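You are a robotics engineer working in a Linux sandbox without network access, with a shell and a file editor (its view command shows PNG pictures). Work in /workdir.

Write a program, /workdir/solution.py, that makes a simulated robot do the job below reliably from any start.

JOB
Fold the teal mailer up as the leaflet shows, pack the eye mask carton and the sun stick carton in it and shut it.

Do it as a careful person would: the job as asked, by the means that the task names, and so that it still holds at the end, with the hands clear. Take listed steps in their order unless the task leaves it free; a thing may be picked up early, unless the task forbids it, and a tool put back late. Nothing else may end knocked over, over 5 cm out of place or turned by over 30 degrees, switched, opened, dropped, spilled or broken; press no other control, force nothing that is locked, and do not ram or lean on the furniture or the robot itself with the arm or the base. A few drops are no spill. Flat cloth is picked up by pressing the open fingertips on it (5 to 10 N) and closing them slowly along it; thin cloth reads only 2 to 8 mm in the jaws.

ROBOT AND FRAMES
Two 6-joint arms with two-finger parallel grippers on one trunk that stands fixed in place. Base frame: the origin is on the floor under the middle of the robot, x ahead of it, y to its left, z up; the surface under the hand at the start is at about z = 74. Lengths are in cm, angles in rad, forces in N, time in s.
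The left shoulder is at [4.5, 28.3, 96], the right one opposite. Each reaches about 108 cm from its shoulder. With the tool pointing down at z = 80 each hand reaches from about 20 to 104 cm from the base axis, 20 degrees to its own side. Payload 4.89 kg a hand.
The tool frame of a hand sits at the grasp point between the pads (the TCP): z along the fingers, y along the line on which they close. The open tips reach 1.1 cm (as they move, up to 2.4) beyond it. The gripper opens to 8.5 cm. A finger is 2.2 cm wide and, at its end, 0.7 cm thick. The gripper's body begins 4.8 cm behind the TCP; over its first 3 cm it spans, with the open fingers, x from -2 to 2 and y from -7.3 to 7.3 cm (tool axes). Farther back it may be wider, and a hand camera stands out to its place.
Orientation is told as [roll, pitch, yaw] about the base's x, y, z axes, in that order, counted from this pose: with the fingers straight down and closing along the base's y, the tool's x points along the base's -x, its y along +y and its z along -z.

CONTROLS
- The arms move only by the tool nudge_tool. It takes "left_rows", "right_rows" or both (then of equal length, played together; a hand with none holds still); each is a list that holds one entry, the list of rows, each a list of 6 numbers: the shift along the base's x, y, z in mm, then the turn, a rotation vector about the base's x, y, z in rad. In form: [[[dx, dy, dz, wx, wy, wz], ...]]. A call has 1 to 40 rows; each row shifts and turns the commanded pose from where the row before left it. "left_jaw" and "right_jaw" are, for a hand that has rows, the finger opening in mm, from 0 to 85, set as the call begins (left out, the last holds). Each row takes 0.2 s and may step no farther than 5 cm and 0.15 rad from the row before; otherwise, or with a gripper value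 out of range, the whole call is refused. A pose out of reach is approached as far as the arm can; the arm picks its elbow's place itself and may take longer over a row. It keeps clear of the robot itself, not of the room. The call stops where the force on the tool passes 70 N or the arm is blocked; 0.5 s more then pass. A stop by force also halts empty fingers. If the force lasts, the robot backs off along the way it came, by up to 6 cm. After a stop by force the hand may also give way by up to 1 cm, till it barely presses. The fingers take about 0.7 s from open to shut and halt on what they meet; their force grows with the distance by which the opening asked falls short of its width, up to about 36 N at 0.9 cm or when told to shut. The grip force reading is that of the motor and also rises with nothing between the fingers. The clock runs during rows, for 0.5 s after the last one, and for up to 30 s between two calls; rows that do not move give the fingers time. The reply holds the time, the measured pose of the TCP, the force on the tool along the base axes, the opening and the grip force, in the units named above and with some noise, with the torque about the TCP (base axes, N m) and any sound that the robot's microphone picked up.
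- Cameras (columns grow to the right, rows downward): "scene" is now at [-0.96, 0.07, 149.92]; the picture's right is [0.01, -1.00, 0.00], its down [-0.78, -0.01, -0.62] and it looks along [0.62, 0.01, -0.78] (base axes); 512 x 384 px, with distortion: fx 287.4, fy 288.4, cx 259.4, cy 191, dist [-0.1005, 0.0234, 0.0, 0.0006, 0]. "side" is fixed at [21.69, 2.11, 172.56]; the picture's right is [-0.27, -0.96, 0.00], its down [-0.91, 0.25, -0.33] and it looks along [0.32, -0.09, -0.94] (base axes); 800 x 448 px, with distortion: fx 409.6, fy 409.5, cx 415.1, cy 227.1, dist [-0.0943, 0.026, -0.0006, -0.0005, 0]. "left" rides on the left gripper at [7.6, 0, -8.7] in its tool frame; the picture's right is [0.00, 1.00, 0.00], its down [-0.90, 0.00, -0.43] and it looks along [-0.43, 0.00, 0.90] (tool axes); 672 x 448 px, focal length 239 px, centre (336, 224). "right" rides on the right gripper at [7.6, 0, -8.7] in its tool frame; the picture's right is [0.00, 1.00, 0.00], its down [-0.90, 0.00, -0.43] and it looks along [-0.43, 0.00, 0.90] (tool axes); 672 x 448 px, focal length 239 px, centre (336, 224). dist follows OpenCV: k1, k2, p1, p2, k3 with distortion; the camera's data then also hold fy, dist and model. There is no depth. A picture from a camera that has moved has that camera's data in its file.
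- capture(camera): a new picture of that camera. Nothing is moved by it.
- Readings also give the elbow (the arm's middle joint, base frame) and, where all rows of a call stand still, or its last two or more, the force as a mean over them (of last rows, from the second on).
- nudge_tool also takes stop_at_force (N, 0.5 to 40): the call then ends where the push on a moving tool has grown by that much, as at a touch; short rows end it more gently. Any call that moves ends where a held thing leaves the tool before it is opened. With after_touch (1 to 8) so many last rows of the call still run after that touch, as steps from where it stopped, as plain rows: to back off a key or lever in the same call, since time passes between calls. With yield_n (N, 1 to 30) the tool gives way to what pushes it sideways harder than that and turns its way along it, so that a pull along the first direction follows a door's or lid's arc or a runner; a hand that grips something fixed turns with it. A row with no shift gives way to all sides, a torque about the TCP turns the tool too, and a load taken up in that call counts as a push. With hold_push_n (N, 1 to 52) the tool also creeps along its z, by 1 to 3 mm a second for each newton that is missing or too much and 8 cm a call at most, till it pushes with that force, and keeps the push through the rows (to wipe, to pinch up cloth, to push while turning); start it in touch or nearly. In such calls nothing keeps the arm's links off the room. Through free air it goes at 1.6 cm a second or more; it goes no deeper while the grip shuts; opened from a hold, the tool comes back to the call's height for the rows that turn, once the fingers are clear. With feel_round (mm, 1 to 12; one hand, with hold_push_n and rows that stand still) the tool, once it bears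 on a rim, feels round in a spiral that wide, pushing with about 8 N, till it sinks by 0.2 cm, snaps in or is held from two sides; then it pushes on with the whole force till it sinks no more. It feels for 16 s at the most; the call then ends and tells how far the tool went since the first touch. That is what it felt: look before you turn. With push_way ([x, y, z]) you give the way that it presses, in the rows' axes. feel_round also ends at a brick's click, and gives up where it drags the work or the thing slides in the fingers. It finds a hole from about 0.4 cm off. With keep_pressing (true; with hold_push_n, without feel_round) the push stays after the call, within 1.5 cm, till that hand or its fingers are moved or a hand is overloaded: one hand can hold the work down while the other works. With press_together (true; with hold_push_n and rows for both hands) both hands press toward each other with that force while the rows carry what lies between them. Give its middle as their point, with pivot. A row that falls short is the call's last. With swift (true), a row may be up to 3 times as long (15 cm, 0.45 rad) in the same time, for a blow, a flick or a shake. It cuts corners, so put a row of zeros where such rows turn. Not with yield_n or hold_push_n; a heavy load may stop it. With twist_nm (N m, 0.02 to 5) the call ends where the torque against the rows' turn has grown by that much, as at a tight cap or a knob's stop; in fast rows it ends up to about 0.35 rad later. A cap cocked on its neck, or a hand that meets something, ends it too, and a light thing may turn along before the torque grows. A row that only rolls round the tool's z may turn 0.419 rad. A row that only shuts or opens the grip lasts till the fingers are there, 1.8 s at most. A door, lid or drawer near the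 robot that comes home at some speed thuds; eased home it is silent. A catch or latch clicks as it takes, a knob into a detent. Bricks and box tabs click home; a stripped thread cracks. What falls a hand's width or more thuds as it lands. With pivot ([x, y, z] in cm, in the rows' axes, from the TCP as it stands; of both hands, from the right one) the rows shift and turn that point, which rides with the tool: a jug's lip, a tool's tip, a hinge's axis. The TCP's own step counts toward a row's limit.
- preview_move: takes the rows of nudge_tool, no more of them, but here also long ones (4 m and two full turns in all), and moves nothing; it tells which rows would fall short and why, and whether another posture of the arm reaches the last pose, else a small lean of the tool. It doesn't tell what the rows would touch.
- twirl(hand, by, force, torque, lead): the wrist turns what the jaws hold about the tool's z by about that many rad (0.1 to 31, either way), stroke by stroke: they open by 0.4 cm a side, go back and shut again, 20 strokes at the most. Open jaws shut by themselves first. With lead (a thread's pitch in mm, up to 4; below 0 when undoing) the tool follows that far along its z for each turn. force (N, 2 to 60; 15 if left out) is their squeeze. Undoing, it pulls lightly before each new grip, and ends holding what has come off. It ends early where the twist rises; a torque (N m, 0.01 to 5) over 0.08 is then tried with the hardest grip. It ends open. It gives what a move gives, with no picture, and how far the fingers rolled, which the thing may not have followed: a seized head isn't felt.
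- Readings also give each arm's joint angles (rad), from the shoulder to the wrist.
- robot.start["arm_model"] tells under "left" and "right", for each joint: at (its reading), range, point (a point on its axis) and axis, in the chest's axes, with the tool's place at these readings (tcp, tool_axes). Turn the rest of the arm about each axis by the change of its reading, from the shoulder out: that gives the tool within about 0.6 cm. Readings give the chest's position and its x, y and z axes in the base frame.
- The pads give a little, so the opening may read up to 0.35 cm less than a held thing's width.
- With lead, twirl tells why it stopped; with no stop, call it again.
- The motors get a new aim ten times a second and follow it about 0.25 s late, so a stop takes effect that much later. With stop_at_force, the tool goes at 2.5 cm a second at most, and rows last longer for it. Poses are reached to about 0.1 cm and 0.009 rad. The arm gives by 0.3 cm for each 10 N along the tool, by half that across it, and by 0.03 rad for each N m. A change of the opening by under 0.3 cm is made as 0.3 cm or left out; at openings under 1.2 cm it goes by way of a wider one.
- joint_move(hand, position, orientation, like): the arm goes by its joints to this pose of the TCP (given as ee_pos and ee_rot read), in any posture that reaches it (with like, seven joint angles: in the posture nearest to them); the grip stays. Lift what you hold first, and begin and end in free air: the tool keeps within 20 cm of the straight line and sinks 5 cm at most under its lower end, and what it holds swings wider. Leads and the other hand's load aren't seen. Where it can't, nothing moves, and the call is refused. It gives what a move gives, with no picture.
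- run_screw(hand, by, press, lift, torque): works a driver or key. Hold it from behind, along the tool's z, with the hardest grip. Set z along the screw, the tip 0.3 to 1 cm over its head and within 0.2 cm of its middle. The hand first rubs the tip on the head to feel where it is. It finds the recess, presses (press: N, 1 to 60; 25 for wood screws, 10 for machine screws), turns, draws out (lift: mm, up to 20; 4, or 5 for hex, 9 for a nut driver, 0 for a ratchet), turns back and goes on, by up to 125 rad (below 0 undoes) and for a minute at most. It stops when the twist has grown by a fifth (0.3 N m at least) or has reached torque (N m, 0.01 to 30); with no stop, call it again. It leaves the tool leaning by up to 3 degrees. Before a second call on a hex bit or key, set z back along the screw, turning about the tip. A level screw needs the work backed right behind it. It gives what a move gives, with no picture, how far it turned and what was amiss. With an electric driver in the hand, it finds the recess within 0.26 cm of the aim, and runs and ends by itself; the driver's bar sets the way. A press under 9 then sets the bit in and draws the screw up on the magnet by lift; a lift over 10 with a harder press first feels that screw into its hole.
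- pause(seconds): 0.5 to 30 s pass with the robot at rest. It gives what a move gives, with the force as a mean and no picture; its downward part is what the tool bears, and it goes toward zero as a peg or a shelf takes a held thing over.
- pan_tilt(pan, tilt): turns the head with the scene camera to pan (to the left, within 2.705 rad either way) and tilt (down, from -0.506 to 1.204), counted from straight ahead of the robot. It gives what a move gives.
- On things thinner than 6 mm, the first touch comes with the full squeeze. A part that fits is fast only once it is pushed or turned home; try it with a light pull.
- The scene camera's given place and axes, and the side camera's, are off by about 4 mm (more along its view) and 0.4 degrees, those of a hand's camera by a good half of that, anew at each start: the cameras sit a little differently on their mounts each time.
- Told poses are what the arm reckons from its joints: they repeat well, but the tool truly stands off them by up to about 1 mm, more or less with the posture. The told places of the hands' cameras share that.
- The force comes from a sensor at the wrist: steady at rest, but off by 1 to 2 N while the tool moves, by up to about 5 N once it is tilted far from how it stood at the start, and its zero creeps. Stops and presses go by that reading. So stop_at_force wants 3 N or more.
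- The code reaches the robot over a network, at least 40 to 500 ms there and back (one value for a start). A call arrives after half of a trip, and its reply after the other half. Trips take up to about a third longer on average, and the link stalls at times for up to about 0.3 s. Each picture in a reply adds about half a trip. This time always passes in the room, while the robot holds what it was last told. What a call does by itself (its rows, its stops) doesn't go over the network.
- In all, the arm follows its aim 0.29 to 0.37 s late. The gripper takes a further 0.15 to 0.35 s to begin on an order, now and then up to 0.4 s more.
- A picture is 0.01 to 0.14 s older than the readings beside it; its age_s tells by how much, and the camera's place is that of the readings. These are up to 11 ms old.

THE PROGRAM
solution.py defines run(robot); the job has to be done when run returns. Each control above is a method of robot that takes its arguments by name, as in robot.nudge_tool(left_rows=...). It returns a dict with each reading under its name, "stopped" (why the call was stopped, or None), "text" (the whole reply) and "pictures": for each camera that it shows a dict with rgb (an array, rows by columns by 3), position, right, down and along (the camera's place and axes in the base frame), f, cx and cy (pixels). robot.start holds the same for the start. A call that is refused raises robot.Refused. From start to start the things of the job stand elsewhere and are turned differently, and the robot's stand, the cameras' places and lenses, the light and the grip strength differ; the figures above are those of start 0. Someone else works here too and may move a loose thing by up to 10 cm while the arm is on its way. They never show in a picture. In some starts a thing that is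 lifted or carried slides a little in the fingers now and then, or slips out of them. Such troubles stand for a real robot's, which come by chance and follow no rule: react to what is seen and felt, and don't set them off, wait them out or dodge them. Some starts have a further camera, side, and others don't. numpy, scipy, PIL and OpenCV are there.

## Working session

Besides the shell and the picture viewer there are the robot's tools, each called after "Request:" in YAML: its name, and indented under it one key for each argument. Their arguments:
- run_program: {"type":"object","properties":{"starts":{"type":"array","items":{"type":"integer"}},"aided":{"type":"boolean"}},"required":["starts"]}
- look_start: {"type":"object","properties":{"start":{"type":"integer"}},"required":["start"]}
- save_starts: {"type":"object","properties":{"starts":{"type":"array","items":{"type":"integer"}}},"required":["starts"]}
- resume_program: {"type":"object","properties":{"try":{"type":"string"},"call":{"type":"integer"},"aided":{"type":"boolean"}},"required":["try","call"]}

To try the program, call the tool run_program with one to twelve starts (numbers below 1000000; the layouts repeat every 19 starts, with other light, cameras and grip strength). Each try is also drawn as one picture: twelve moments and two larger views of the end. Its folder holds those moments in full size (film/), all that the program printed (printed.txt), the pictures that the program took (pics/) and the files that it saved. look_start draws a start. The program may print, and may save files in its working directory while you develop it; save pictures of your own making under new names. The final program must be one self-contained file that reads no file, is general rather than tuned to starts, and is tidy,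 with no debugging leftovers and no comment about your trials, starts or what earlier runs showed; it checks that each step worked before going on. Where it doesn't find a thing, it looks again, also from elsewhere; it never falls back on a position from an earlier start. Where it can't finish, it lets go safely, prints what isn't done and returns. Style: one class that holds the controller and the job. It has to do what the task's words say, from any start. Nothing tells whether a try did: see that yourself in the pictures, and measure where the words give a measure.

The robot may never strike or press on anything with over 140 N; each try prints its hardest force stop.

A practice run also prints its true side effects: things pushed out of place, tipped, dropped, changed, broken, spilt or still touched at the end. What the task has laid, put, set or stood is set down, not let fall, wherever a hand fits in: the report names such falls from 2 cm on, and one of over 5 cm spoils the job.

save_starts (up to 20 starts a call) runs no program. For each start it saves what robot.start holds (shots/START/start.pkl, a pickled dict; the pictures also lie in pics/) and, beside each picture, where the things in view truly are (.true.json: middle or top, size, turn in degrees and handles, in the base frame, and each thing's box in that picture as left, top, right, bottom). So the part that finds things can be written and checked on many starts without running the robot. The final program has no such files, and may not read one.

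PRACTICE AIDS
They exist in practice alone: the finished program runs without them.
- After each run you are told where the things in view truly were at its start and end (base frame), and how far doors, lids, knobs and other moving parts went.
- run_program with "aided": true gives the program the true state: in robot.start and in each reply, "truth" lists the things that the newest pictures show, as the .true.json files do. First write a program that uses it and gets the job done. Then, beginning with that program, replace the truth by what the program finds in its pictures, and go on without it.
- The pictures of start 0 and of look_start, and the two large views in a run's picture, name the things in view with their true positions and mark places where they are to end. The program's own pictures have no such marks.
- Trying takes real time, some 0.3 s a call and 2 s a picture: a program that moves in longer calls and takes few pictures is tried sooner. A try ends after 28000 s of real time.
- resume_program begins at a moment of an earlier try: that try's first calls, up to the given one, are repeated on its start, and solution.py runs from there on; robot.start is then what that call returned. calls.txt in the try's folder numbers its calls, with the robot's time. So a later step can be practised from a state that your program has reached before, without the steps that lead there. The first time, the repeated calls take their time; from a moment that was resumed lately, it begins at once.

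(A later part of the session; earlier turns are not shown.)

```bash
cd /workdir && cat p2.py
```

```text
    # ---- Seeing ----

    def view(self, k):
        """A picture of this hand's camera, its pixels sorted by their hue beside the table's."""
        picture = self.robot.capture(camera=HANDS[k])['pictures'][HANDS[k]]
        rgb = cv2.GaussianBlur(picture['rgb'].astype(np.float32), (0, 0), .7) + 4
        hue, light = np.log(rgb[..., ::2] / rgb[..., 1:2]), rgb[..., 1]
        warm = (hue[..., 0] > .08) & (hue[..., 1] < -.12) & (light > 55)
        if warm.mean() > .03:
            self.wood[k] = np.median(hue[warm], axis=0)
        red, blue = np.moveaxis(hue - self.wood[k], -1, 0)
        teal = (red < -.58) & (blue > .1) & (blue < .45) & (light > 26)
        teal |= (red < -.34) & (blue > .07) & (light > 26) & (distance_to(teal) < 2.5)       # its blurred border
        hidden = ~teal & (light < 58)       # the grippers are black
        lit = ~teal & ~hidden
        return dict(eye=picture['position'] + self.camera_error[k], focus=picture['f'],
                    axes=np.array([picture['right'], picture['down'], picture['along']]),
                    centre=np.array([picture['cx'], picture['cy']]), teal=teal, hidden=hidden, black=~teal & (light < 34),
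                    wood=lit & (np.hypot(red, blue) < .11),
                    green=lit & (red < -.27) & (red > -.56) & (red + blue < -.12),
                    orange=lit & (red > -.2) & (blue < -.14),
                    white=lit & (light > 185) & (red < -.13) & (blue > .06))

    def views(self):
        return [self.view(k) for k in HANDS]

    @staticmethod
    def project(view, points):
        seen = (points - view['eye']) @ view['axes'].T
        return view['centre'] + view['focus'] * seen[..., :2] / np.maximum(seen[..., 2:], 1)

    @staticmethod
    def unproject(view, pixels, z):
        rays = np.c_[(pixels - view['centre']) / view['focus'], np.ones(len(pixels))] @ view['axes']
        return view['eye'] + rays * (z - view['eye'][2]) / np.minimum(rays[:, 2:], -.05)

    def map_table(self, views):
        """Maps the table's top and the things on it, and finds its front edge."""
        ground = np.dstack([GRID, np.full(GRID.shape[:2], self.pose[2])])
        pixels = [self.project(view, ground) for view in views]
        wood, teal = (np.any([sample(view[kind], at) for view, at in zip(views, pixels)], axis=0)
                      for kind in ('wood', 'teal'))
        wood = cv2.morphologyEx(wood.astype(np.uint8), cv2.MORPH_OPEN, np.ones((5, 5)))
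        count, labels, stats, _ = cv2.connectedComponentsWithStats(wood | teal)
        if count < 2 or stats[1:, 4].max() * CELL ** 2 < 2000:
            return False
        wood *= labels == 1 + stats[1:, 4].argmax()
        self.table = cv2.fillConvexPoly(0 * wood, cv2.convexHull(cv2.findNonZero(wood)), 1) > 0
        self.clutter = self.table & (wood == 0)
        self.edge = np.array([np.median(GRID[wood.argmax(axis=0)[wood.any(axis=0)], 0, 0]), 0])
        return self.find_edge(views, 8)

    def find_edge(self, views, within):
        """Fits the table's front edge as (x at y = 0, slope). The pictures' tops face the robot."""
        points = []
        for view in views:
            rows, columns = view['wood'].argmax(axis=0), np.arange(view['wood'].shape[1])
            clear = (rows > 3) & (distance_to(view['teal'])[rows, columns] > 6)
            points.append(self.unproject(view, np.c_[columns, rows - 1][clear], self.pose[2]))
        x, y, _ = np.vstack(points).T
        near = abs(x - self.edge[0] - self.edge[1] * y) < within
        if near.sum() < 200:
            return False
        self.edge = least_squares(lambda line: (line[0] + line[1] * y - x)[near], self.edge,
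                                  loss='cauchy', f_scale=.3).x
        return True

    def find_carton(self, name, views):
        """A carton's place on the table as x, y and the yaw of its length, from the view nearest to it."""
        colour, length, width = CARTONS[name]
        found = []
        for view in views:
            coloured = cv2.morphologyEx(view[colour].astype(np.uint8), cv2.MORPH_OPEN, np.ones((3, 3))) > 0
            height = view['eye'][2] - self.pose[2]
            band = view['white'] & (distance_to(coloured) < 2 * view['focus'] / height)
            body = cv2.morphologyEx((coloured | band).astype(np.uint8), cv2.MORPH_CLOSE, np.ones((5, 5)))
            in_sight = distance_to(np.pad(view['black'][1:-1, 1:-1], 1, constant_values=True)) > 3
            for contour in cv2.findContours(body, cv2.RETR_EXTERNAL, cv2.CHAIN_APPROX_NONE)[0]:
                outline = self.unproject(view, contour[:, 0], self.pose[2] + .9)[:, :2]
                middle, (long, short), yaw = cv2.minAreaRect(outline.astype(np.float32))
                if long < short:
                    long, short, yaw = short, long, yaw + 90
                slant = np.linalg.norm(middle - view['eye'][:2]) / height
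                whole = np.mean(sample(in_sight, contour[:, 0])) > .9
                if whole and slant < 1.4 and on_map(self.table, middle) \
                        and -1 < long - length < 1.2 + 2 * slant and -1.3 < short - width < 1.2 + 2 * slant:
                    found.append((slant, *middle, yaw))
        if found:
            self.cartons[name] = np.array(min(found)[1:])
        return bool(found)

    def search_mailer(self, views, folds, span, spin):
        """The rough pose, within span cm and spin degrees of the last, that covers most teal."""
        offsets, yaws = np.arange(-span, span + 1, 2.5), np.arange(-spin, spin + 1, 10)
        poses = self.pose + np.stack(np.meshgrid(offsets, offsets, [0], yaws), -1).reshape(-1, 4)
        poses = poses[on_map(self.table, poses) > 0]
        points = np.vstack([np.vstack([p.mean(axis=0), .3 * p.mean(axis=0) + .7 * along_outline(p, 6) @ p])
                            for p in panels(folds)])
        score = sum(sample(2 * view['teal'] + view['hidden'] - 1, self.project(view, placed(points, poses))).sum(1)
                    for view in views)
        return poses[score.argmax()]

    def silhouette(self, view, pose, folds):
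        shape = np.zeros(view['teal'].shape, np.uint8)
        for polygon in panels(folds):
            cv2.fillPoly(shape, [np.rint(self.project(view, placed(polygon, pose))).astype(np.int32)], 1)
        return cv2.morphologyEx(shape, cv2.MORPH_CLOSE, np.ones((7, 7))) > 0

    def lies_flat(self, views, crease):
        """Whether teal shows where it could only be if this crease were not folded."""
        seen = np.concatenate([view['teal'][self.silhouette(view, self.pose, {**self.folds, crease: 0})
                                            & (distance_to(self.silhouette(view, self.pose, self.folds)) > 3)]
                               for view in views])
        return seen.sum() > 15 + .5 * len(seen)

    def fit_mailer(self, views, pose, folds, loose=()):
        """Fits the mailer's outline to the teal. Gives the pose, the folds and the share that misfits."""
        def unpack(values):
            return np.r_[values[:2], pose[2], values[2]], {**folds, **dict(zip(loose, values[3:]))}

        def outline(values):
            where, angles = unpack(values)
            return placed(weights @ np.vstack(panels(angles)), where)

        def misfit(values):
            points = outline(values)
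            gaps = [map_coordinates(gap, self.project(view, points[use]).T[::-1], order=1, mode='nearest')
                    * ((points[use] - view['eye']) @ view['axes'][2]) / view['focus']
                    for view, gap, use in zip(views, distances, used)]
            return np.concatenate([*gaps, (values - first)[3:] / 200])

        weights = block_diag(*[along_outline(p, .7) for p in panels({})])
        distances = [distance_to(view['teal']) - distance_to(~view['teal'] & ~view['hidden']) for view in views]
        first = values = np.array([*pose[[0, 1, 3]], *(folds.get(name, 0) for name in loose)], float)
        for scale in (2, 1, .5, .25, .15):
            used = []
            for view in views:
                rim = (distance_to(~self.silhouette(view, *unpack(values))) < 2.1) & (distance_to(view['hidden']) > 2)
                used.append(sample(rim, self.project(view, outline(values))) > 0)
            if sum(map(np.sum, used)) < 40:
                return pose, folds, 1.
            values = least_squares(misfit, values, loss='cauchy', f_scale=scale, diff_step=1e-4, max_nfev=12).x
        return *unpack(values), np.mean(abs(misfit(values)) > 1.1)

    def locate(self, views, folds, loose=(), span=12, spin=30):
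        """Updates the mailer's pose and the loose creases' angles if it is seen to be folded about like this."""
        fit = self.fit_mailer(views, self.pose, folds, loose)
        if fit[2] > .12:
            found = self.fit_mailer(views, self.search_mailer(views, folds, span, spin), folds, loose)
            fit = min(fit, found, key=lambda result: result[2])
        if fit[2] < .25:
            self.pose, self.folds = fit[:2]
        return fit[2] < .25

    def look_over_table(self):
        """Yields the views of both hands from one place after another, high over the table."""
        for x, y in ((58, 24), (70, 14), (48, 42)):
            self.withdraw({k: (x, -k * y, 44) for k in HANDS})
            yield self.views()

    def look_at_mailer(self):
        self.withdraw({k: (self.pose[0] + 5.5 + 2 * k, self.pose[1] - 17 * k, 30) for k in HANDS})
        views = self.views()
        for name in CARTONS:
            self.find_carton(name, views)
        return views

    def survey(self):
        """Finds the table, the flat blank and the cartons; all else on the table is clutter."""
        for views in self.look_over_table():
            if not self.map_table(views):
                continue
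            self.pose[:2] = GRID[self.table].mean(axis=0)
            if self.locate(views, {}, (), 55, 180) and all([self.find_carton(name, views) for name in CARTONS]):
                own = self.sweep([self.pose]) | np.any([self.carton_gap(name, GRID) < 1.5 for name in CARTONS], axis=0)
                clutter = self.clutter & (distance_to(own) * CELL > 1.5) & (distance_to(~self.table) * CELL > 2)
                self.clutter = cv2.morphologyEx(clutter.astype(np.uint8), cv2.MORPH_OPEN, np.ones((3, 3))) > 0
                return
        raise RuntimeError('the table, the flat mailer and both cartons could not be found')
```

```bash
cd /workdir && cat p3.py
```

```text
    # ---- Handling the cartons ----

    def carton_gap(self, name, points):
        """How far places on the table are from a carton."""
        x, y, yaw = self.cartons[name]
        local = abs((points[..., :2] - (x, y)) @ turn(Z, yaw)[:2, :2]) - np.array(CARTONS[name][1:]) / 2
        return np.linalg.norm(np.maximum(local, 0), axis=-1)

    def seek_carton(self, name):
        if not any(self.find_carton(name, views) for views in self.look_over_table()):
            raise RuntimeError(f'the {name} could not be found')

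    def over_carton(self, name, place, roll, height):
        """The TCP's pose when the carton in the jaws has its bottom at this height over the table."""
        tip, tool = opened([*place[:2], self.pose[2] + height + .8], turn(Z, roll) @ DOWN, CARTONS[name][2])
        return tip + TIP * Z, tool

    def pick_up(self, name):
        """Takes a carton by its long sides, after a last look from just above it. Gives the hand."""
        width = CARTONS[name][2]
        for _ in range(6):
            place = self.cartons[name]
            k = 1 if place[1] < self.pose[1] else -1
            tcp, tool = self.over_carton(name, place, 50 * k + wrap(place[2] - 50 * k, 180), 6)
            above = [(np.r_[tcp[:2], self.aim[k][0][2]], tool)] if self.aim[k][0][2] > tcp[2] + 5 else []
            self.move({k: above + [(tcp, tool)]}, {k: min(8.5, width + 3.5)})
            if not self.find_carton(name, [self.view(k)]):
                self.seek_carton(name)
                continue
            change = self.cartons[name] - place
            if np.linalg.norm(change[:2]) > 1.5 or abs(wrap(change[2], 180)) > 10:
                continue
            place, roll = self.cartons[name], 50 * k + wrap(place[2] - 50 * k, 180) + wrap(change[2], 180)
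            unloaded = self.load(k)
            self.move({k: [self.over_carton(name, place, roll, height) for height in (2.5, .7)]}, step=2)
            if self.load(k) - unloaded < 4:
                self.move({k: [self.over_carton(name, place, roll, 0)]})
                self.jaw(k, width - .5)
                if abs(self.width(k) - width) < .4:
                    self.carrying = k
                    return k
            self.jaw(k, min(8.5, width + 3.5))
            self.move({k: [self.over_carton(name, place, roll, 6)]})
        raise RuntimeError(f'the {name} could not be gripped')

    def carry(self, name, k, path, **pace):
        """Carries the carton along TCP poses. If it gets lost, opens the jaws and says False."""
        try:
            self.move({k: path}, **pace)
            if abs(self.width(k) - CARTONS[name][2]) < .4:
                return True
        except RuntimeError as stop:
            if 'held thing' not in str(stop):
                raise
        self.carrying = None
        return False

    def set_aside(self, name, swept):
        """Moves a carton to the nearest bare place that is well clear of the blank's way."""
        room = np.hypot(*CARTONS[name][1:]) / 2
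        for _ in range(3):
            k = self.pick_up(name)
            place = self.cartons[name]
            spare = np.min([distance_to(swept) * CELL - room - 3.5, distance_to(self.clutter) * CELL - room - 3,
                            distance_to(~self.table) * CELL - room - 2.5,
                            *(self.carton_gap(other, GRID) - room - 4 for other in CARTONS if other != name),
                            88 - self.stretch(k, GRID), k * (self.pose[1] - GRID[..., 1])], axis=0)
            merit = 20 * np.minimum(spare, 0) - np.linalg.norm(GRID - place[:2], axis=-1)
            spot = GRID.reshape(-1, 2)[merit.argmax()]
            roll = math.degrees(self.coordinates(k, *self.aim[k])[-1])
            path = [self.over_carton(name, place, roll, 2.2), self.over_carton(name, spot, 0, 2.2)]
            if self.carry(name, k, path, step=3) and self.carry(name, k, [self.over_carton(name, spot, 0, 0)], step=.6):
                self.carrying = None
                self.jaw(k, min(8.5, CARTONS[name][2] + 2))
                self.move({k: [self.over_carton(name, spot, 0, 9)]})
                if self.find_carton(name, [self.view(k)]):
                    return
            self.seek_carton(name)
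        raise RuntimeError(f'the {name} could not be set aside')

    def make_room(self, path):
        """Sets aside any carton that lies in the mailer's way or close to its last pose."""
        swept, last = self.sweep(path), self.sweep(path[-1:])
        for name in CARTONS:
            if self.carton_gap(name, GRID[swept]).min() < 1.2 or self.carton_gap(name, GRID[last]).min() < 2.7:
                self.set_aside(name, swept)

    # ---- Putting the blank at the table's edge, where fingers can get under its flaps ----

    @staticmethod
    def stretch(k, points):
        """How far places are from the axis about which this arm swings."""
        return np.linalg.norm(points[..., :2] - (6, -42 * k), axis=-1)

    def sweep(self, poses):
        """The part of the table map that the mailer covers in these poses."""
        covered = np.zeros(GRID.shape[:2], np.uint8)
        for polygon in panels(self.folds):
            for corners in placed(polygon, poses):
                cv2.fillPoly(covered, [np.rint((corners[:, 1::-1] - GRID[0, 0, ::-1]) / CELL).astype(np.int32)], 1)
        return covered > 0

    def inset(self, points):
        """How far places are behind the table's front edge."""
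        return points[..., 0] - self.edge[0] - self.edge[1] * points[..., 1]

    def folding_place(self, y):
        return np.array([self.edge[0] + self.edge[1] * y + INSET, y, self.pose[2],
                         self.pose[3] + wrap(-90 - math.degrees(math.atan(self.edge[1])) - self.pose[3])])

    @staticmethod
    def cage(yaw):
        """The two opposite inner corners of the blank that lie most to the left and the right."""
        corner = min((CORNER * (i, j, 1) for i in HANDS for j in HANDS), key=lambda c: (turn(Z, yaw) @ c)[1])
        return {k: k * corner for k in HANDS}

    def plan_slide(self):
        """Poses that lead the blank to its folding place clear of other things, and of the cartons if they can.

        Gives them, how many of them make the next stroke, and the corners to hold in it."""
        first, square = self.pose, self.folding_place(0)[3]
        regrip = square + math.copysign(88, first[3] - square) if abs(first[3] - square) > 98 else square
        cages = self.cage((first[3] + regrip) / 2), self.cage((regrip + square) / 2)
        outline = np.vstack([along_outline(p, 3) @ p for p in panels({})])
        outline = outline[np.maximum(abs(outline[:, 0]) - 9.4, abs(outline[:, 1] - 5) - 15.5) > 0]
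        room = distance_to(self.clutter) * CELL

        def poses(plan):
            goal = self.folding_place(np.clip(plan[0], -2, 2))
            last = goal + (RUN_UP, 0, 0, 0)
            shares = np.sort(np.clip(plan[1:3] / 30 + (.3, .7), 0, 1))
            bends = [first + (last - first) * share + (*offset, 0, 0) for share, offset in zip(shares, (plan[3:5], plan[5:]))]
            keys = [first, *bends, last]
            return np.vstack([*(np.linspace(a, b, 12, endpoint=False) for a, b in zip(keys, keys[1:])), last, goal])

        def costs(paths):
            points = placed(outline, paths)
            early = (abs(paths[:, :-1, 3:] - square) > abs(regrip - square))
            tight = np.maximum(0, 3 - np.where(on_map(self.table, points), on_map(room, points), 3)).max(-1)[:, :-1]
            tight += np.maximum(0, 7 - self.inset(placed([(0, 5, 0)], paths[:, :-1])[:, :, 0]))
            for k in HANDS:
                finger = np.where(early, *(placed([1.12 * cage[k]], paths[:, :-1])[:, :, 0] for cage in cages))
                tight += np.maximum(0, 2 - self.inset(finger)) + np.maximum(0, self.stretch(k, finger) - 88)
                tight += np.maximum(0, 7 - on_map(room, finger)) / 3
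            gaps = np.array([self.carton_gap(name, points).min(-1) for name in CARTONS])
            in_way = (gaps.min(-1) < 2) | (gaps[..., -1] < 3.5)
            length = np.linalg.norm(np.diff(paths[..., :2], axis=1), axis=-1).sum(-1)
            return 10 * tight.sum(-1) + 40 * in_way.sum(0) + length + abs(paths[:, -1, 1])

        random, best = np.random.default_rng(0), np.zeros(7)
        for spread in (9, 9, 6, 4, 2.5, 1.5):
            plans = best + spread * random.normal(size=(300, 7)) * np.linspace(0, 1.3, 300)[:, None]
            best = plans[costs(np.array([poses(plan) for plan in plans])).argmin()]
        path = poses(best)
        count = len(path) - 1 if regrip == square else 1 + np.argmax(abs(path[:, 3] - square) <= 88)
        return path, count, cages[0]

    def stroke(self, corners, path):
        """Slides the blank through poses with a fingertip in each of two inner corners.

        Says False, with the blank untouched, if it or a carton no longer lies where it was seen."""
        tool = lean(0, 0, 90 * round((180 - (path[0][3] + path[-1][3]) / 2) / 90))
        table = {k: self.pose[2] for k in HANDS}

        def lead(stations, **pace):
            paths = {k: [] for k in HANDS}
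            for pose, gap, height in stations:
                for k, corner in corners.items():
                    tip = corner + np.sign(corner) * (bulge(tool, X) + gap, bulge(tool, Y) + gap, 0)
                    paths[k].append((np.r_[placed([tip], pose)[0, :2], table[k] + height + TIP], turn(Z, pose[3]) @ tool))
            self.move(paths, {k: 0 for k in HANDS}, **pace)

        lead([(path[0], 1.2, 20), (path[0], 1.2, 5)])
        views, cartons = self.views(), dict(self.cartons)
        if not self.locate(views, {}, (), 0, 0) or np.linalg.norm((self.pose - path[0]) / (1, 1, 1, 2)) > 2 or any(
                self.find_carton(name, views) and math.dist(self.cartons[name][:2], cartons[name][:2]) > 2.5 for name in CARTONS):
            return False
        lead([(self.pose, 1.2, 1)])
        unloaded = {k: self.load(k) for k in HANDS}
        for _ in range(8):
            lead([(self.pose, 1.2, -.2)], step=.6)
            short = [k for k in HANDS if self.load(k) - unloaded[k] < 2]
            table.update({k: table[k] - .15 if k in short else self.measured(k)[0][2] - TIP for k in HANDS})
            if not short:
                break
        if short or abs(table[-1] - table[1]) > .27:
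            return False
        self.pose[2] = (table[-1] + table[1]) / 2
        lead([(self.pose, 1.2, -.12), (self.pose, .05, -.12)], step=.5)
        lead([(pose, .05, -.12) for pose in path[1:]], step=1.5, swing=.09)
        self.pose = np.r_[path[-1][:2], self.pose[2], path[-1][3]]
        tips = {k: self.to_mailer(*self.measured(k))[0] for k in HANDS}
        lead([(self.pose, .6, .2), (self.pose, .8, 3)], step=1)
        if corners[-1][1] == corners[1][1]:
            lag = (tips[-1] + tips[1]) / 2 - (0, CORNER[1] + bulge(tool, Y), 0)
            self.pose[:2] = placed([lag], self.pose)[0, :2]
            self.pose[3] += math.degrees((tips[1] - tips[-1])[1] / (tips[1] - tips[-1])[0])
        return True

    def calibrate(self, views):
        """Corrects the cameras' told places by the blank, whose pose the fingers have just felt."""
        fits = [self.fit_mailer([view], self.pose, {}) for view in views]
        if any(misfit > .2 or np.linalg.norm((pose - self.pose) / (1, 1, 1, 2)) > 1.3 for pose, _, misfit in fits):
            return False
        for k, view, (pose, _, _) in zip(HANDS, views, fits):
            self.camera_error[k][:2] += (self.pose - pose)[:2]
            view['eye'][:2] += (self.pose - pose)[:2]
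        return True

    def place_blank(self):
        self.survey()
        for _ in range(9):
            goal = self.folding_place(self.pose[1])
            lined_up = abs(goal[3] - self.pose[3]) < 5 and abs(goal[1]) < 3.2 and self.pose[0] > goal[0]
            if lined_up:
                path, count, corners = np.linspace(self.pose, goal, 12), 12, {k: CORNER * (k, 1, 1) for k in HANDS}
            else:
                path, count, corners = self.plan_slide()
            self.make_room(path)
            if not self.stroke(corners, path[:count]):
                self.survey()
                continue
            views = self.look_at_mailer()
            if lined_up and self.calibrate(views) and self.find_edge(views, 2) and abs(self.inset(self.pose) - INSET) < .8:
                return
            if not self.locate(views, {}):
                self.survey()
        raise RuntimeError("the blank could not be slid to the table's edge")
```

```bash
cd /workdir && cat dev.py lrun.py lall.sh c7.py c9.py c14.py
```

```text
"""Debug subclass: logs estimates against the truth, saves views and state."""
import pickle, time, sys, os
from mailer import *
import mailer
from lib1 import SHORT
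np.set_printoptions(precision=2,suppress=True,linewidth=220)
NAME={'teal mailer '+a:b for a,b in [('front wall','front'),('back wall','back'),('lid','lid'),('tuck flap','tuck')]}
for h in('left','right'):
    NAME.update({f'teal mailer {h} {a}':f'{h} {b}' for a,b in [('outer wall',)*2,('wall top',)*2,('inner wall',)*2,('front ear',)*2,('back ear',)*2,('lid wing','wing')]})
AB={v:SHORT[k] for k,v in NAME.items()}
def frames():
    f=sys._getframe()
    while f: yield f; f=f.f_back
class Spy:
    owner=None
    def __init__(s,r): s.r=r; s.start=r.start; s.Refused=r.Refused; s.T={}; s.n=0; s.pics=[]; s.fmax={'left':0,'right':0}; s.note(r.start)
    def note(s,x):
        for t in x.get('truth',[]) or []: s.T[t['name']]=t
        for h in s.fmax:
            if h+'_force' in x: s.fmax[h]=max(s.fmax[h],np.linalg.norm(x[h+'_force']))
        if x.get('stopped'): print('   call',s.n,'STOP',x['stopped'][:110])
        for l in x.get('text','').split('\n'):
            if any(w in l for w in('heard','reach','short','clear of')): print('   call',s.n,l[:150])
        return x
    def __getattr__(s,n):
        def f(**k):
            s.n+=1; x=s.note(getattr(s.r,n)(**k))
            if n=='capture': s.pics.append((k['camera'],x['pictures'][k['camera']]))
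            elif s.owner: s.owner.trace(x,k)
            return x
        return f
class Dev(MailerPacker):
    quiet=False
    def __init__(s,r): s.raw=r; super().__init__(Spy(r)); s.looks=0; s.robot.owner=s; s.tr=open('trace.txt','w',buffering=1)
    def truth(s):
        T=s.robot.T; m=T.get('teal mailer')
        return (np.r_[m['centre'][:2],74,m['yaw']],{v:T[k]['now'] for k,v in NAME.items() if k in T}) if m else (None,{})
    def trace(s,x,k):
        p,A=s.truth(); o='%d t%.0f L%d'%(s.robot.n,x['clock'],next((f.f_lineno for f in frames() if f.f_code.co_filename.endswith('mailer.py') and f.f_code.co_name not in('move','go','go_both','shift','jaw','wait','lead','carry','withdraw')),0)); old=s.reading; s.reading=x
        for j,h in HANDS.items():
            F=turn(Z,-s.pose[3])@x[h+'_force']
            if h+'_rows' in k or np.linalg.norm(F)>3: o+=' %s(%.1f %.1f %.1f)F(%.0f %.0f %.0f)w%.1f'%(h[0],*s.to_mailer(*s.measured(j))[0],*F,x[h+'_width'])
        if p is not None: o+=' | box %.1f %.1f %.0f t%s '%(*(turn(Z,-s.pose[3])@(p-s.pose)[:3])[:2],wrap(p[3]-s.pose[3]),s.robot.T['teal mailer'].get('tilt',''))+' '.join('%s=%.0f'%(AB[n],v) for n,v in A.items() if abs(v-s.lastA.get(n,0))>1.5)
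        s.lastA={n:v if abs(v-s.lastA.get(n,0))>1.5 else s.lastA.get(n,0) for n,v in {**s.lastA,**A}.items()}
        s.reading=old; s.tr.write(o+(' STOP' if x.get('stopped') else '')+(' click' if 'click' in x['text'] else '')+'\n')
    lastA={}; fine=False
    def go(s,k,*path,**kw):
        if not s.fine: return super().go(k,*path,**kw)
        for p in path: super().go(k,p,**kw)
    def log(s,*a): print('[%d t%.0f]'%(s.robot.n,s.reading['clock']),*a)
    def state(s): return {k:v for k,v in s.__dict__.items() if k not in('robot','raw','reading','tr')}
    def locate(s,views,folds,*a):
        before=s.pose.copy(); ok=super().locate(views,folds,*a); p,A=s.truth(); s.looks+=1
        if ok and type(s.raw).__name__=='Sim' and a and 'front' in a[0]: s.folds['front']+=3; s.folds['back']+=3
        if not s.quiet: pickle.dump(dict(pics=s.robot.pics[-2:],before=before,asked=folds,pose=s.pose,folds=s.folds,truth=(p,A),T=s.robot.T,err=s.camera_error,wood=s.wood,call=s.robot.n),open('look%02d.pkl'%s.looks,'wb'))
        e='' if p is None else 'err %.2f %.2f %.1f'%(*(s.pose-p)[:2],wrap((s.pose-p)[3]))
        s.log('locate',int(ok),'mis %.2f'%s.mis,'(%.1f %.1f %.2f %.1f)'%tuple(s.pose),e,' '.join('%s=%.0f'%(AB[k],v)+('/%.0f'%A[k] if k in A else '') for k,v in s.folds.items() if a and k in a[0]))
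        return ok
    def lies_flat(s,views,c):
        r=super().lies_flat(views,c)
        if r: s.log('FLAT',c)
        return r
    def fit_mailer(s,*a):
        r=super().fit_mailer(*a); s.mis=r[2]; return r
    def calibrate(s,views):
        ok=super().calibrate(views); p,_=s.truth(); s.log('calibrate',ok,s.camera_error[-1],s.camera_error[1],'pose',s.pose,'' if p is None else s.pose-p); return ok
    def find_edge(s,*a):
        ok=super().find_edge(*a); s.log('edge',ok,'%.2f %.2f'%(s.edge[0],math.degrees(s.edge[1]))); return ok
    def stroke(s,c,path):
        ok=super().stroke(c,path); s.log('stroke',ok,path[0],'->',path[-1]); return ok
    def pick_up(s,name):
        k=super().pick_up(name); s.log('picked',name,k,s.cartons[name],'w',s.width(k)); return k
    def set_aside(s,name,sw):
        super().set_aside(name,sw); s.log('aside',name,s.cartons[name])
    def is_packed(s,name,views):
        ok=super().is_packed(name,views); s.log('packed',name,ok,np.array(s.robot.T.get(name,{}).get('centre',0))); return ok
    def steps(s):
        def wrapit(i,name,f):
            def g():
                try: f()
                finally:
                    s.log('== %d'%i,name,'Fmax %.0f %.0f'%tuple(s.robot.fmax.values())); s.robot.fmax={'left':0,'right':0}
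                    if type(s.raw).__name__=='Sim': s.raw.report()
                if not s.quiet: pickle.dump((s.state(),s.raw.state() if type(s.raw).__name__=='Sim' else None),open('state%d.pkl'%i,'wb'))
            return name,g
        return [wrapit(i,*x) for i,x in enumerate(super().steps())][s.first:s.last]
    first=0; last=99; lenient=False
def run(robot,state=None,first=0,last=99,lenient=False):
    Dev.lenient=lenient; b=Dev(robot); b.first=first; b.last=last
    if state: b.__dict__.update(pickle.load(open(state,'rb'))[0]); b.first=first; b.last=last
    b.run(); return b
def find_state(robot):
    import glob,re
    best=(1e9,None,0)
    for lg in glob.glob('/workdir/runs/*/log.txt'):
        for m in re.finditer(r'\[(\d+) t(\d+)\] == (\d+)',open(lg).read()):
            fn=os.path.dirname(lg)+'/state%s.pkl'%m[3]
            if abs(int(m[2])-robot.start['clock'])<8 and os.path.exists(fn):
                st=pickle.load(open(fn,'rb'))[0]; e=sum(np.linalg.norm(st['aim'][j][0]-robot.start[h+'_ee_pos']) for j,h in HANDS.items())+.05*abs(int(m[2])-robot.start['clock'])
                best=min(best,(e,fn,int(m[3])+1))
    return best
def real(robot,count=99,**k):
    import contextlib,traceback
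    if robot.start['clock']>1 and 'state' not in k:
        e,k['state'],k['first']=find_state(robot); k['last']=k['first']+count; print('resumed',e,k)
    elif 'last' not in k: k['last']=count
    with open('log.txt','w',buffering=1) as f, contextlib.redirect_stdout(f):
        try: run(robot,**k)
        except Exception: traceback.print_exc(file=f)
    print(open('log.txt').read().strip().split('\n')[-1][:200])
import sys,os,time,pickle; sys.path.insert(0,'/workdir')
import lsim,dev
s=int(sys.argv[1]); first=int(sys.argv[2]) if len(sys.argv)>2 else 0; last=int(sys.argv[3]) if len(sys.argv)>3 else 99
os.makedirs(f'/workdir/l/{s}',exist_ok=True); os.chdir(f'/workdir/l/{s}'); t=time.time(); r=lsim.Sim(s); st=None
if first: st='state%d.pkl'%(first-1); r.load(pickle.load(open(st,'rb'))[1])
dev.run(r,st,first,last); print('real %.0f s'%(time.time()-t)); r.render(); r.render(-60,50); r.save(f'/workdir/v/l{s}.png',2)
# usage: lall.sh first last starts...
cd /workdir; f=$1; l=$2; shift; shift
echo $@ | tr ' ' '\n' | OMP_NUM_THREADS=1 xargs -P2 -I{} sh -c "python lrun.py {} $f $l > v/l{}.txt 2>&1"
from c3 import *
import sys,glob
def show(fn,sc=1):
    d=pickle.load(open(fn,'rb')); b=MailerPacker(R(pickle.load(open('/workdir/shots/3/start.pkl','rb')),dict(d['pics']))); b.camera_error=d['err']; V=b.views()
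    return np.hstack([overlay(b,v,dict(d['pics'])[h]['rgb'],d['pose'],d['folds'],sc) for v,h in zip(V,('left','right'))])
if __name__=='__main__': cv2.imwrite('/workdir/v/m.png',np.vstack([show(f) for f in sys.argv[1:]]))
import sys,os,pickle; sys.path.insert(0,'/workdir')
import lsim,dev,numpy as np
s=int(sys.argv[1]); first=int(sys.argv[2]); r=lsim.Sim(s); os.chdir(f'/workdir/l/{s}'); st='state%d.pkl'%(first-1); r.load(pickle.load(open(st,'rb'))[1]); dev.Dev.quiet=True
nudge=r.nudge_tool
def f(**k):
    x=nudge(**k); A=r.angles(); print('   ',' '.join('%s=%.0f'%(n,A[n]) for n in sys.argv[3].split(',')),r.d.body('base').xpos[:2].round(3)*100,' '.join('%s:%.1f'%(k.replace('left_','l.').replace('right_','r.'),v) for k,v in r.touch.items())); r.touch={}
    if len(sys.argv)>4: r.render(*eval(sys.argv[4]),W=300,H=240)
    return x
r.nudge_tool=f; dev.run(r,st,first,first+1)
if len(sys.argv)>4: r.save(cols=5)
import sys,os,pickle; sys.path.insert(0,'/workdir')
import lsim,dev,solution
s=int(sys.argv[1]); st=int(sys.argv[2]) if len(sys.argv)>2 else 9
dev.Dev=solution.D; os.chdir(f'l/{s}'); r=lsim.Sim(s); r.load(pickle.load(open(f'state{st-1}.pkl','rb'))[1]); dev.Dev.quiet=True; dev.run(r,f'state{st-1}.pkl',st,st+1)
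```

```bash
cd /workdir && for s in 19 22 20; do echo "== $s"; cat runs/038_start$s/log.txt | tail -22; done; cat runs/038_start19/trace.txt | tail -50
```

```text
== 19
[45 t78] stroke True [  46.79    1.65   74.01 -104.77] -> [ 46.19   0.    74.01 -90.12]
[48 t80] locate 1 mis 0.03 (45.9 -0.2 74.00 -91.0) err -0.19 -0.21 -0.0 
[51 t82] locate 1 mis 0.03 (46.1 -0.1 74.00 -90.5) err 0.01 -0.10 0.5 
[56 t91] stroke True [ 45.91  -0.21  74.   -91.03] -> [ 39.19  -0.21  74.   -90.12]
[59 t94] calibrate True [0.4  0.34 0.  ] [ 0.1  -0.18  0.  ] pose [ 39.32  -0.25  74.   -89.58] [ 0.02 -0.05  0.    0.42]
[59 t94] edge True 37.95 0.16
[59 t94] == 0 put the blank at the table's edge Fmax 9 7
   call 67 STOP stopped in row 1 (left hand): the held thing left the tool; the commanded pose is now the measured one
[71 t120] locate 1 mis 0.01 (39.3 0.1 74.00 -89.9) err 0.14 0.26 0.1 B=34/32 lid=-1/1
[71 t120] == 1 raise the back wall Fmax 11 4
   call 84 STOP stopped in row 3 (left hand): the held thing left the tool; the commanded pose is now the measured one
[88 t172] locate 1 mis 0.00 (39.7 -0.0 74.00 -88.5) err 0.18 0.20 -0.5 B=82/80 F=80/79
[88 t172] == 2 crease the front and back walls Fmax 33 9
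[103 t209] locate 1 mis 0.01 (39.7 0.0 74.00 -88.5) err 0.10 0.22 -0.5 B=73/72 F=76/75
[103 t209] == 3 fold the left ears in Fmax 4 32
[122 t255] locate 1 mis 0.00 (39.8 -0.0 74.00 -88.5) err 0.19 0.19 -0.5 B=82/81 F=84/82
[122 t255] == 4 fold the right ears in Fmax 32 3
[130 t265] locate 1 mis 0.00 (39.9 -0.5 74.00 -87.1) err 0.10 -0.16 -0.1 B=89/87 F=89/88
   call 131 STOP stopped in row 17 (right hand): the force on the tool passed its limit at 91 N (the readings are from after th
[131 t270] == 5 roll the side walls in Fmax 12 9
Stopped: stopped in row 17 (right hand): the force on the tool passed its limit at 91 N (the readings are from after the stop); the commanded pose is now the measured one. Not done: roll the side walls in; fold the wings and the tuck flap; pack the eye mask carton; pack the sun stick carton; shut the lid
   call 132 STOP stopped in row 1 (right hand): the force on the tool passed its limit at 70 N (the readings are from after the
== 22
[14 t25] locate 1 mis 0.00 (46.1 -0.2 73.99 -89.7) err -0.29 -0.13 0.3 
[17 t27] locate 1 mis 0.00 (46.2 -0.2 73.99 -89.6) err -0.23 -0.10 0.4 
[22 t36] stroke True [ 46.11  -0.23  73.99 -89.71] -> [ 39.35  -0.23  73.99 -89.8 ]
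[25 t38] calibrate True [0.37 0.1  0.  ] [0.17 0.15 0.  ] pose [ 39.47  -0.22  73.99 -89.68] [-0.03 -0.02 -0.01  0.32]
[25 t38] edge True 37.98 -0.04
[25 t38] == 0 put the blank at the table's edge Fmax 7 7
   call 33 STOP stopped in row 1 (left hand): the held thing left the tool; the commanded pose is now the measured one
[37 t65] locate 1 mis 0.01 (39.5 -0.3 73.99 -89.6) err -0.04 -0.05 0.4 B=32/32 lid=2/1
[37 t65] == 1 raise the back wall Fmax 13 3
   call 50 STOP stopped in row 3 (left hand): the held thing left the tool; the commanded pose is now the measured one
[54 t116] locate 1 mis 0.00 (39.7 -0.1 73.99 -88.3) err 0.06 -0.05 -0.3 B=81/81 F=81/78
[54 t116] == 2 crease the front and back walls Fmax 31 10
[69 t154] locate 1 mis 0.00 (39.7 -0.1 73.99 -88.3) err 0.04 0.04 -0.3 B=74/74 F=76/73
[69 t154] == 3 fold the left ears in Fmax 2 32
[88 t200] locate 1 mis 0.00 (39.8 -0.2 73.99 -88.3) err 0.02 0.05 -0.3 B=81/81 F=84/81
[88 t200] == 4 fold the right ears in Fmax 31 4
[97 t212] locate 1 mis 0.01 (39.9 -0.4 73.99 -87.7) err -0.02 -0.05 0.3 B=91/91 F=95/91
[99 t214] locate 1 mis 0.00 (39.9 -0.4 73.99 -87.9) err 0.00 -0.08 0.1 B=81/81 F=84/81
[108 t225] locate 1 mis 0.01 (40.0 -0.6 73.99 -87.6) err -0.02 -0.09 -0.6 B=89/89 F=93/89
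   call 109 STOP stopped in row 17 (right hand): the force on the tool passed its limit at 82 N (the readings are from after th
[109 t230] == 5 roll the side walls in Fmax 23 2
Stopped: stopped in row 17 (right hand): the force on the tool passed its limit at 82 N (the readings are from after the stop); the commanded pose is now the measured one. Not done: roll the side walls in; fold the wings and the tuck flap; pack the eye mask carton; pack the sun stick carton; shut the lid
== 20
[23 t38] stroke True [ 56.87  -2.01  73.92 -91.94] -> [ 49.53  -2.01  73.92 -90.22]
[26 t40] calibrate True [-0.01  0.2   0.  ] [0.15 0.02 0.  ] pose [ 49.66  -1.96  73.93 -90.35] [-0.04  0.04 -0.07 -0.35]
[26 t40] edge True 47.99 0.13
[26 t40] == 0 put the blank at the table's edge Fmax 8 9
   call 34 STOP stopped in row 1 (left hand): the held thing left the tool; the commanded pose is now the measured one
[38 t66] locate 1 mis 0.00 (49.7 -1.9 73.93 -90.1) err 0.01 0.00 -0.1 B=33/32 lid=-1/1
[38 t66] == 1 raise the back wall Fmax 14 4
   call 51 STOP stopped in row 3 (left hand): the held thing left the tool; the commanded pose is now the measured one
[55 t118] locate 1 mis 0.00 (50.0 -1.9 73.93 -88.3) err 0.09 0.03 -0.3 B=82/80 F=81/77
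[55 t118] == 2 crease the front and back walls Fmax 26 8
[70 t155] locate 1 mis 0.00 (50.0 -1.8 73.93 -88.3) err 0.03 0.07 -0.3 B=76/74 F=77/73
[70 t155] == 3 fold the left ears in Fmax 3 28
[89 t201] locate 1 mis 0.00 (50.1 -1.9 73.93 -88.3) err -0.00 0.00 -0.3 B=82/80 F=84/81
[89 t201] == 4 fold the right ears in Fmax 30 3
[98 t213] locate 1 mis 0.03 (50.1 -2.0 73.93 -88.3) err 0.08 -0.04 -0.3 B=91/88 F=94/90
[100 t215] locate 1 mis 0.00 (50.1 -2.1 73.93 -88.3) err 0.08 -0.13 -0.3 B=83/80 F=84/81
[109 t226] locate 1 mis 0.03 (50.1 -2.3 73.93 -88.1) err 0.01 -0.00 -0.1 B=91/89 F=94/90
[111 t229] locate 1 mis 0.00 (50.1 -2.4 73.93 -88.2) err 0.08 -0.06 -0.2 B=83/80 F=84/81
[121 t240] locate 1 mis 0.01 (50.1 -2.5 73.93 -88.3) err 0.07 -0.12 -0.3 B=88/86 F=90/87
   call 122 STOP stopped in row 17 (right hand): the force on the tool passed its limit at 70 N (the readings are from after th
[122 t244] == 5 roll the side walls in Fmax 25 2
Stopped: stopped in row 17 (right hand): the force on the tool passed its limit at 70 N (the readings are from after the stop); the commanded pose is now the measured one. Not done: roll the side walls in; fold the wings and the tuck flap; pack the eye mask carton; pack the sun stick carton; shut the lid
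76 t139 L723 l(-2.4 2.6 0.3)F(-2 3 30)w0.0 r(8.0 -10.0 9.0)F(-0 0 0)w0.0 | box 0.3 0.4 1 t0 F=81 LFe=-1 RFe=-1
77 t141 L724 l(-2.4 2.2 8.1)F(1 -0 1)w0.0 | box 0.3 0.3 1 t5 
78 t146 L737 l(-16.4 1.5 1.4)F(1 0 2)w4.6 r(15.2 22.2 7.2)F(-1 -1 -2)w0.0 | box 0.3 0.3 2 t5 F=79 B=29
79 t148 L739 l(-16.4 1.6 0.3)F(1 -2 25)w4.9 | box 0.3 0.2 2 t0 
80 t150 L740 l(-16.4 1.6 0.3)F(2 -2 26)w4.9 r(6.0 20.5 6.2)F(-0 -0 -1)w0.0 | box 0.3 0.2 2 t0 
81 t155 L741 l(-16.4 1.6 0.3)F(2 -2 25)w4.9 r(-1.1 1.6 4.1)F(5 3 7)w0.0 | box 0.3 0.2 2 t0 B=139 lid=4 LBe=-3 RBe=-3
82 t161 L743 l(-16.4 1.6 0.3)F(2 -2 25)w4.9 r(-1.2 1.5 3.9)F(3 1 4)w0.0 | box 0.3 0.2 2 t0 B=140 LBe=-9 RBe=-9
83 t166 L744 l(-16.4 1.6 0.3)F(0 -2 26)w4.9 r(16.8 11.7 16.7)F(-1 -0 -2)w0.0 | box 0.3 0.2 2 t0 B=81 lid=1 LBe=-1 RBe=-1
84 t167 L745 l(-16.4 1.5 9.7)F(1 1 1)w4.6 | box 0.3 0.2 2 t0  STOP
85 t168 L745 l(-16.4 1.6 10.4)F(1 0 1)w4.6 r(16.8 11.6 16.6)F(-1 -0 -1)w0.0 | box 0.3 0.2 2 t0 
86 t172 L433 l(-17.0 3.5 27.6)F(-0 -1 0)w0.0 r(17.0 7.4 27.6)F(-0 -1 -0)w0.0 | box 0.3 0.2 2 t0 
89 t175 L768 r(3.0 0.6 1.7)F(-0 0 -1)w0.0 | box 0.2 -0.2 1 t0 
90 t177 L769 r(3.0 0.6 0.5)F(3 -5 30)w0.0 | box 0.2 -0.2 1 t0 
91 t180 L772 l(-12.0 7.9 1.6)F(1 1 3)w0.0 r(3.0 0.6 0.5)F(2 -6 31)w0.0 | box 0.2 -0.2 1 t0 
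92 t183 L773 l(-6.9 2.7 2.3)F(-1 -0 4)w0.0 r(3.0 0.6 0.5)F(2 -5 30)w0.0 | box 0.2 -0.2 1 t0 B=74 LBe=147
93 t187 L774 l(-7.0 2.8 2.3)F(0 -0 3)w0.0 r(3.0 0.6 0.5)F(3 -5 31)w0.0 | box 0.2 -0.1 1 t0 
94 t189 L775 l(-15.1 2.9 4.3)F(2 1 2)w0.0 r(3.0 0.6 0.5)F(3 -5 32)w0.0 | box 0.2 -0.1 1 t0 B=72 LBe=85
95 t192 L772 l(-11.9 -7.8 1.7)F(1 0 3)w0.0 r(3.0 0.6 0.5)F(3 -5 31)w0.0 | box 0.1 -0.1 1 t0 
96 t197 L773 l(-6.8 -2.9 2.3)F(-1 0 3)w0.0 r(3.0 0.6 0.5)F(2 -4 31)w0.0 | box 0.1 -0.1 1 t0 F=76 LFe=144
97 t201 L774 r(3.0 0.6 0.5)F(2 -4 31)w0.0 | box 0.1 -0.1 1 t0 
98 t203 L775 l(-15.1 -2.9 4.2)F(1 -1 2)w0.0 r(3.0 0.7 0.5)F(3 -4 31)w0.0 | box 0.1 -0.1 1 t0 F=75 LFe=84
99 t204 L780 l(-19.2 -2.9 9.3)F(1 0 2)w0.0 r(3.0 0.7 0.5)F(2 -4 30)w0.0 | box 0.1 -0.1 1 t0 
100 t207 L781 r(17.9 -3.0 13.9)F(0 -0 -1)w0.0 | box 0.2 -0.1 1 t0 
101 t209 L433 l(-16.8 4.0 27.7)F(0 -1 -1)w0.0 r(17.2 7.0 27.6)F(0 -0 -0)w0.0 | box 0.2 -0.1 1 t0 
104 t213 L768 l(-2.9 0.7 1.9)F(1 0 1)w0.0 | box 0.2 -0.1 1 t0 
105 t214 L769 l(-2.9 0.7 0.4)F(-2 -4 30)w0.0 | box 0.2 -0.1 1 t0 
106 t217 L772 l(-2.9 0.7 0.4)F(-2 -4 30)w0.0 r(12.0 7.8 1.6)F(-1 -0 -2)w0.0 | box 0.2 -0.1 1 t0 
107 t221 L773 l(-2.9 0.7 0.4)F(-2 -4 31)w0.0 r(7.0 2.8 2.3)F(1 -1 -2)w0.0 | box 0.2 -0.1 1 t0 B=75 RBe=149
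108 t225 L774 l(-2.9 0.7 0.4)F(-2 -4 31)w0.0 | box 0.2 -0.1 1 t0 
109 t227 L775 l(-2.9 0.7 0.4)F(-2 -3 31)w0.0 r(15.2 2.8 4.2)F(-1 -0 -2)w0.0 | box 0.2 -0.1 1 t0 RBe=86
110 t229 L772 l(-2.9 0.7 0.4)F(-2 -4 32)w0.0 r(12.0 -8.0 1.6)F(-1 0 -2)w0.0 | box 0.2 -0.1 1 t0 
111 t232 L773 l(-2.9 0.7 0.4)F(-2 -3 31)w0.0 r(6.9 -2.9 2.3)F(-0 0 -1)w0.0 | box 0.2 -0.1 1 t0 RFe=151
112 t237 L774 l(-2.9 0.7 0.5)F(-1 -3 31)w0.0 | box 0.2 -0.1 1 t0 
113 t239 L775 l(-2.9 0.7 0.5)F(-2 -3 31)w0.0 r(15.2 -2.9 4.2)F(-2 -0 -2)w0.0 | box 0.2 -0.1 1 t0 RFe=87
114 t240 L778 l(-2.9 0.7 0.5)F(-1 -2 31)w0.0 r(8.5 -8.1 4.0)F(-0 -1 -2)w0.0 | box 0.2 -0.1 1 t0 
115 t244 L779 l(-2.9 0.8 0.5)F(-2 -2 31)w0.0 r(14.4 -7.6 4.2)F(-2 -1 -1)w0.0 | box 0.2 -0.1 1 t0 F=82
116 t246 L778 l(-2.9 0.8 0.5)F(-1 -2 30)w0.0 r(10.8 10.7 9.9)F(-0 0 -2)w0.0 | box 0.2 -0.0 1 t0 
117 t249 L779 l(-2.9 0.8 0.5)F(-1 -2 31)w0.0 r(16.7 9.6 10.4)F(-1 0 -2)w0.0 | box 0.2 -0.0 1 t0 B=81
118 t250 L780 l(-2.9 0.8 0.5)F(-1 -2 30)w0.0 r(20.7 9.6 15.4)F(-1 0 -3)w0.0 | box 0.2 -0.0 1 t0 
119 t253 L781 l(-17.9 -2.9 14.0)F(1 1 2)w0.0 | box 0.2 -0.1 1 t0 
120 t255 L433 l(-16.8 4.0 27.6)F(0 0 0)w0.0 r(17.2 7.1 27.6)F(-0 0 -0)w0.0 | box 0.2 -0.1 1 t0 
123 t258 L786 l(-8.9 -0.3 7.2)F(0 0 1)w3.2 | box 0.2 -0.2 1 t0 
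124 t259 L787 l(-8.9 0.2 1.7)F(0 0 1)w3.2 | box 0.2 -0.2 1 t0 
125 t261 L790 l(-8.9 0.2 1.7)F(0 -0 1)w0.3 | box 0.3 0.0 2 t0 LFe=87 LBe=88
126 t262 L791 l(-8.9 0.2 1.7)F(-0 0 1)w0.3 | box 0.3 0.0 2 t0 
127 t263 L810 l(-8.9 0.2 1.7)F(-1 -2 11)w0.3 | box 0.3 0.0 2 t0 
128 t264 L810 l(-8.8 0.2 1.1)F(1 -2 10)w0.3 | box 0.3 0.0 2 t0 F=88 B=87
129 t265 L811 l(-8.8 0.2 1.1)F(0 -1 6)w0.3 | box 0.3 0.0 2 t0 
131 t270 L844 r(25.1 -4.2 0.0)F(0 -8 -3)w0.0 | box -0.2 -0.1 0 t0  STOP
132 t270 L1018 l(-9.3 0.3 1.1)F(1 0 0)w1.6 | box -0.2 -0.2 0 t0 F=83 B=83 LFe=85 LBe=86 STOP
```

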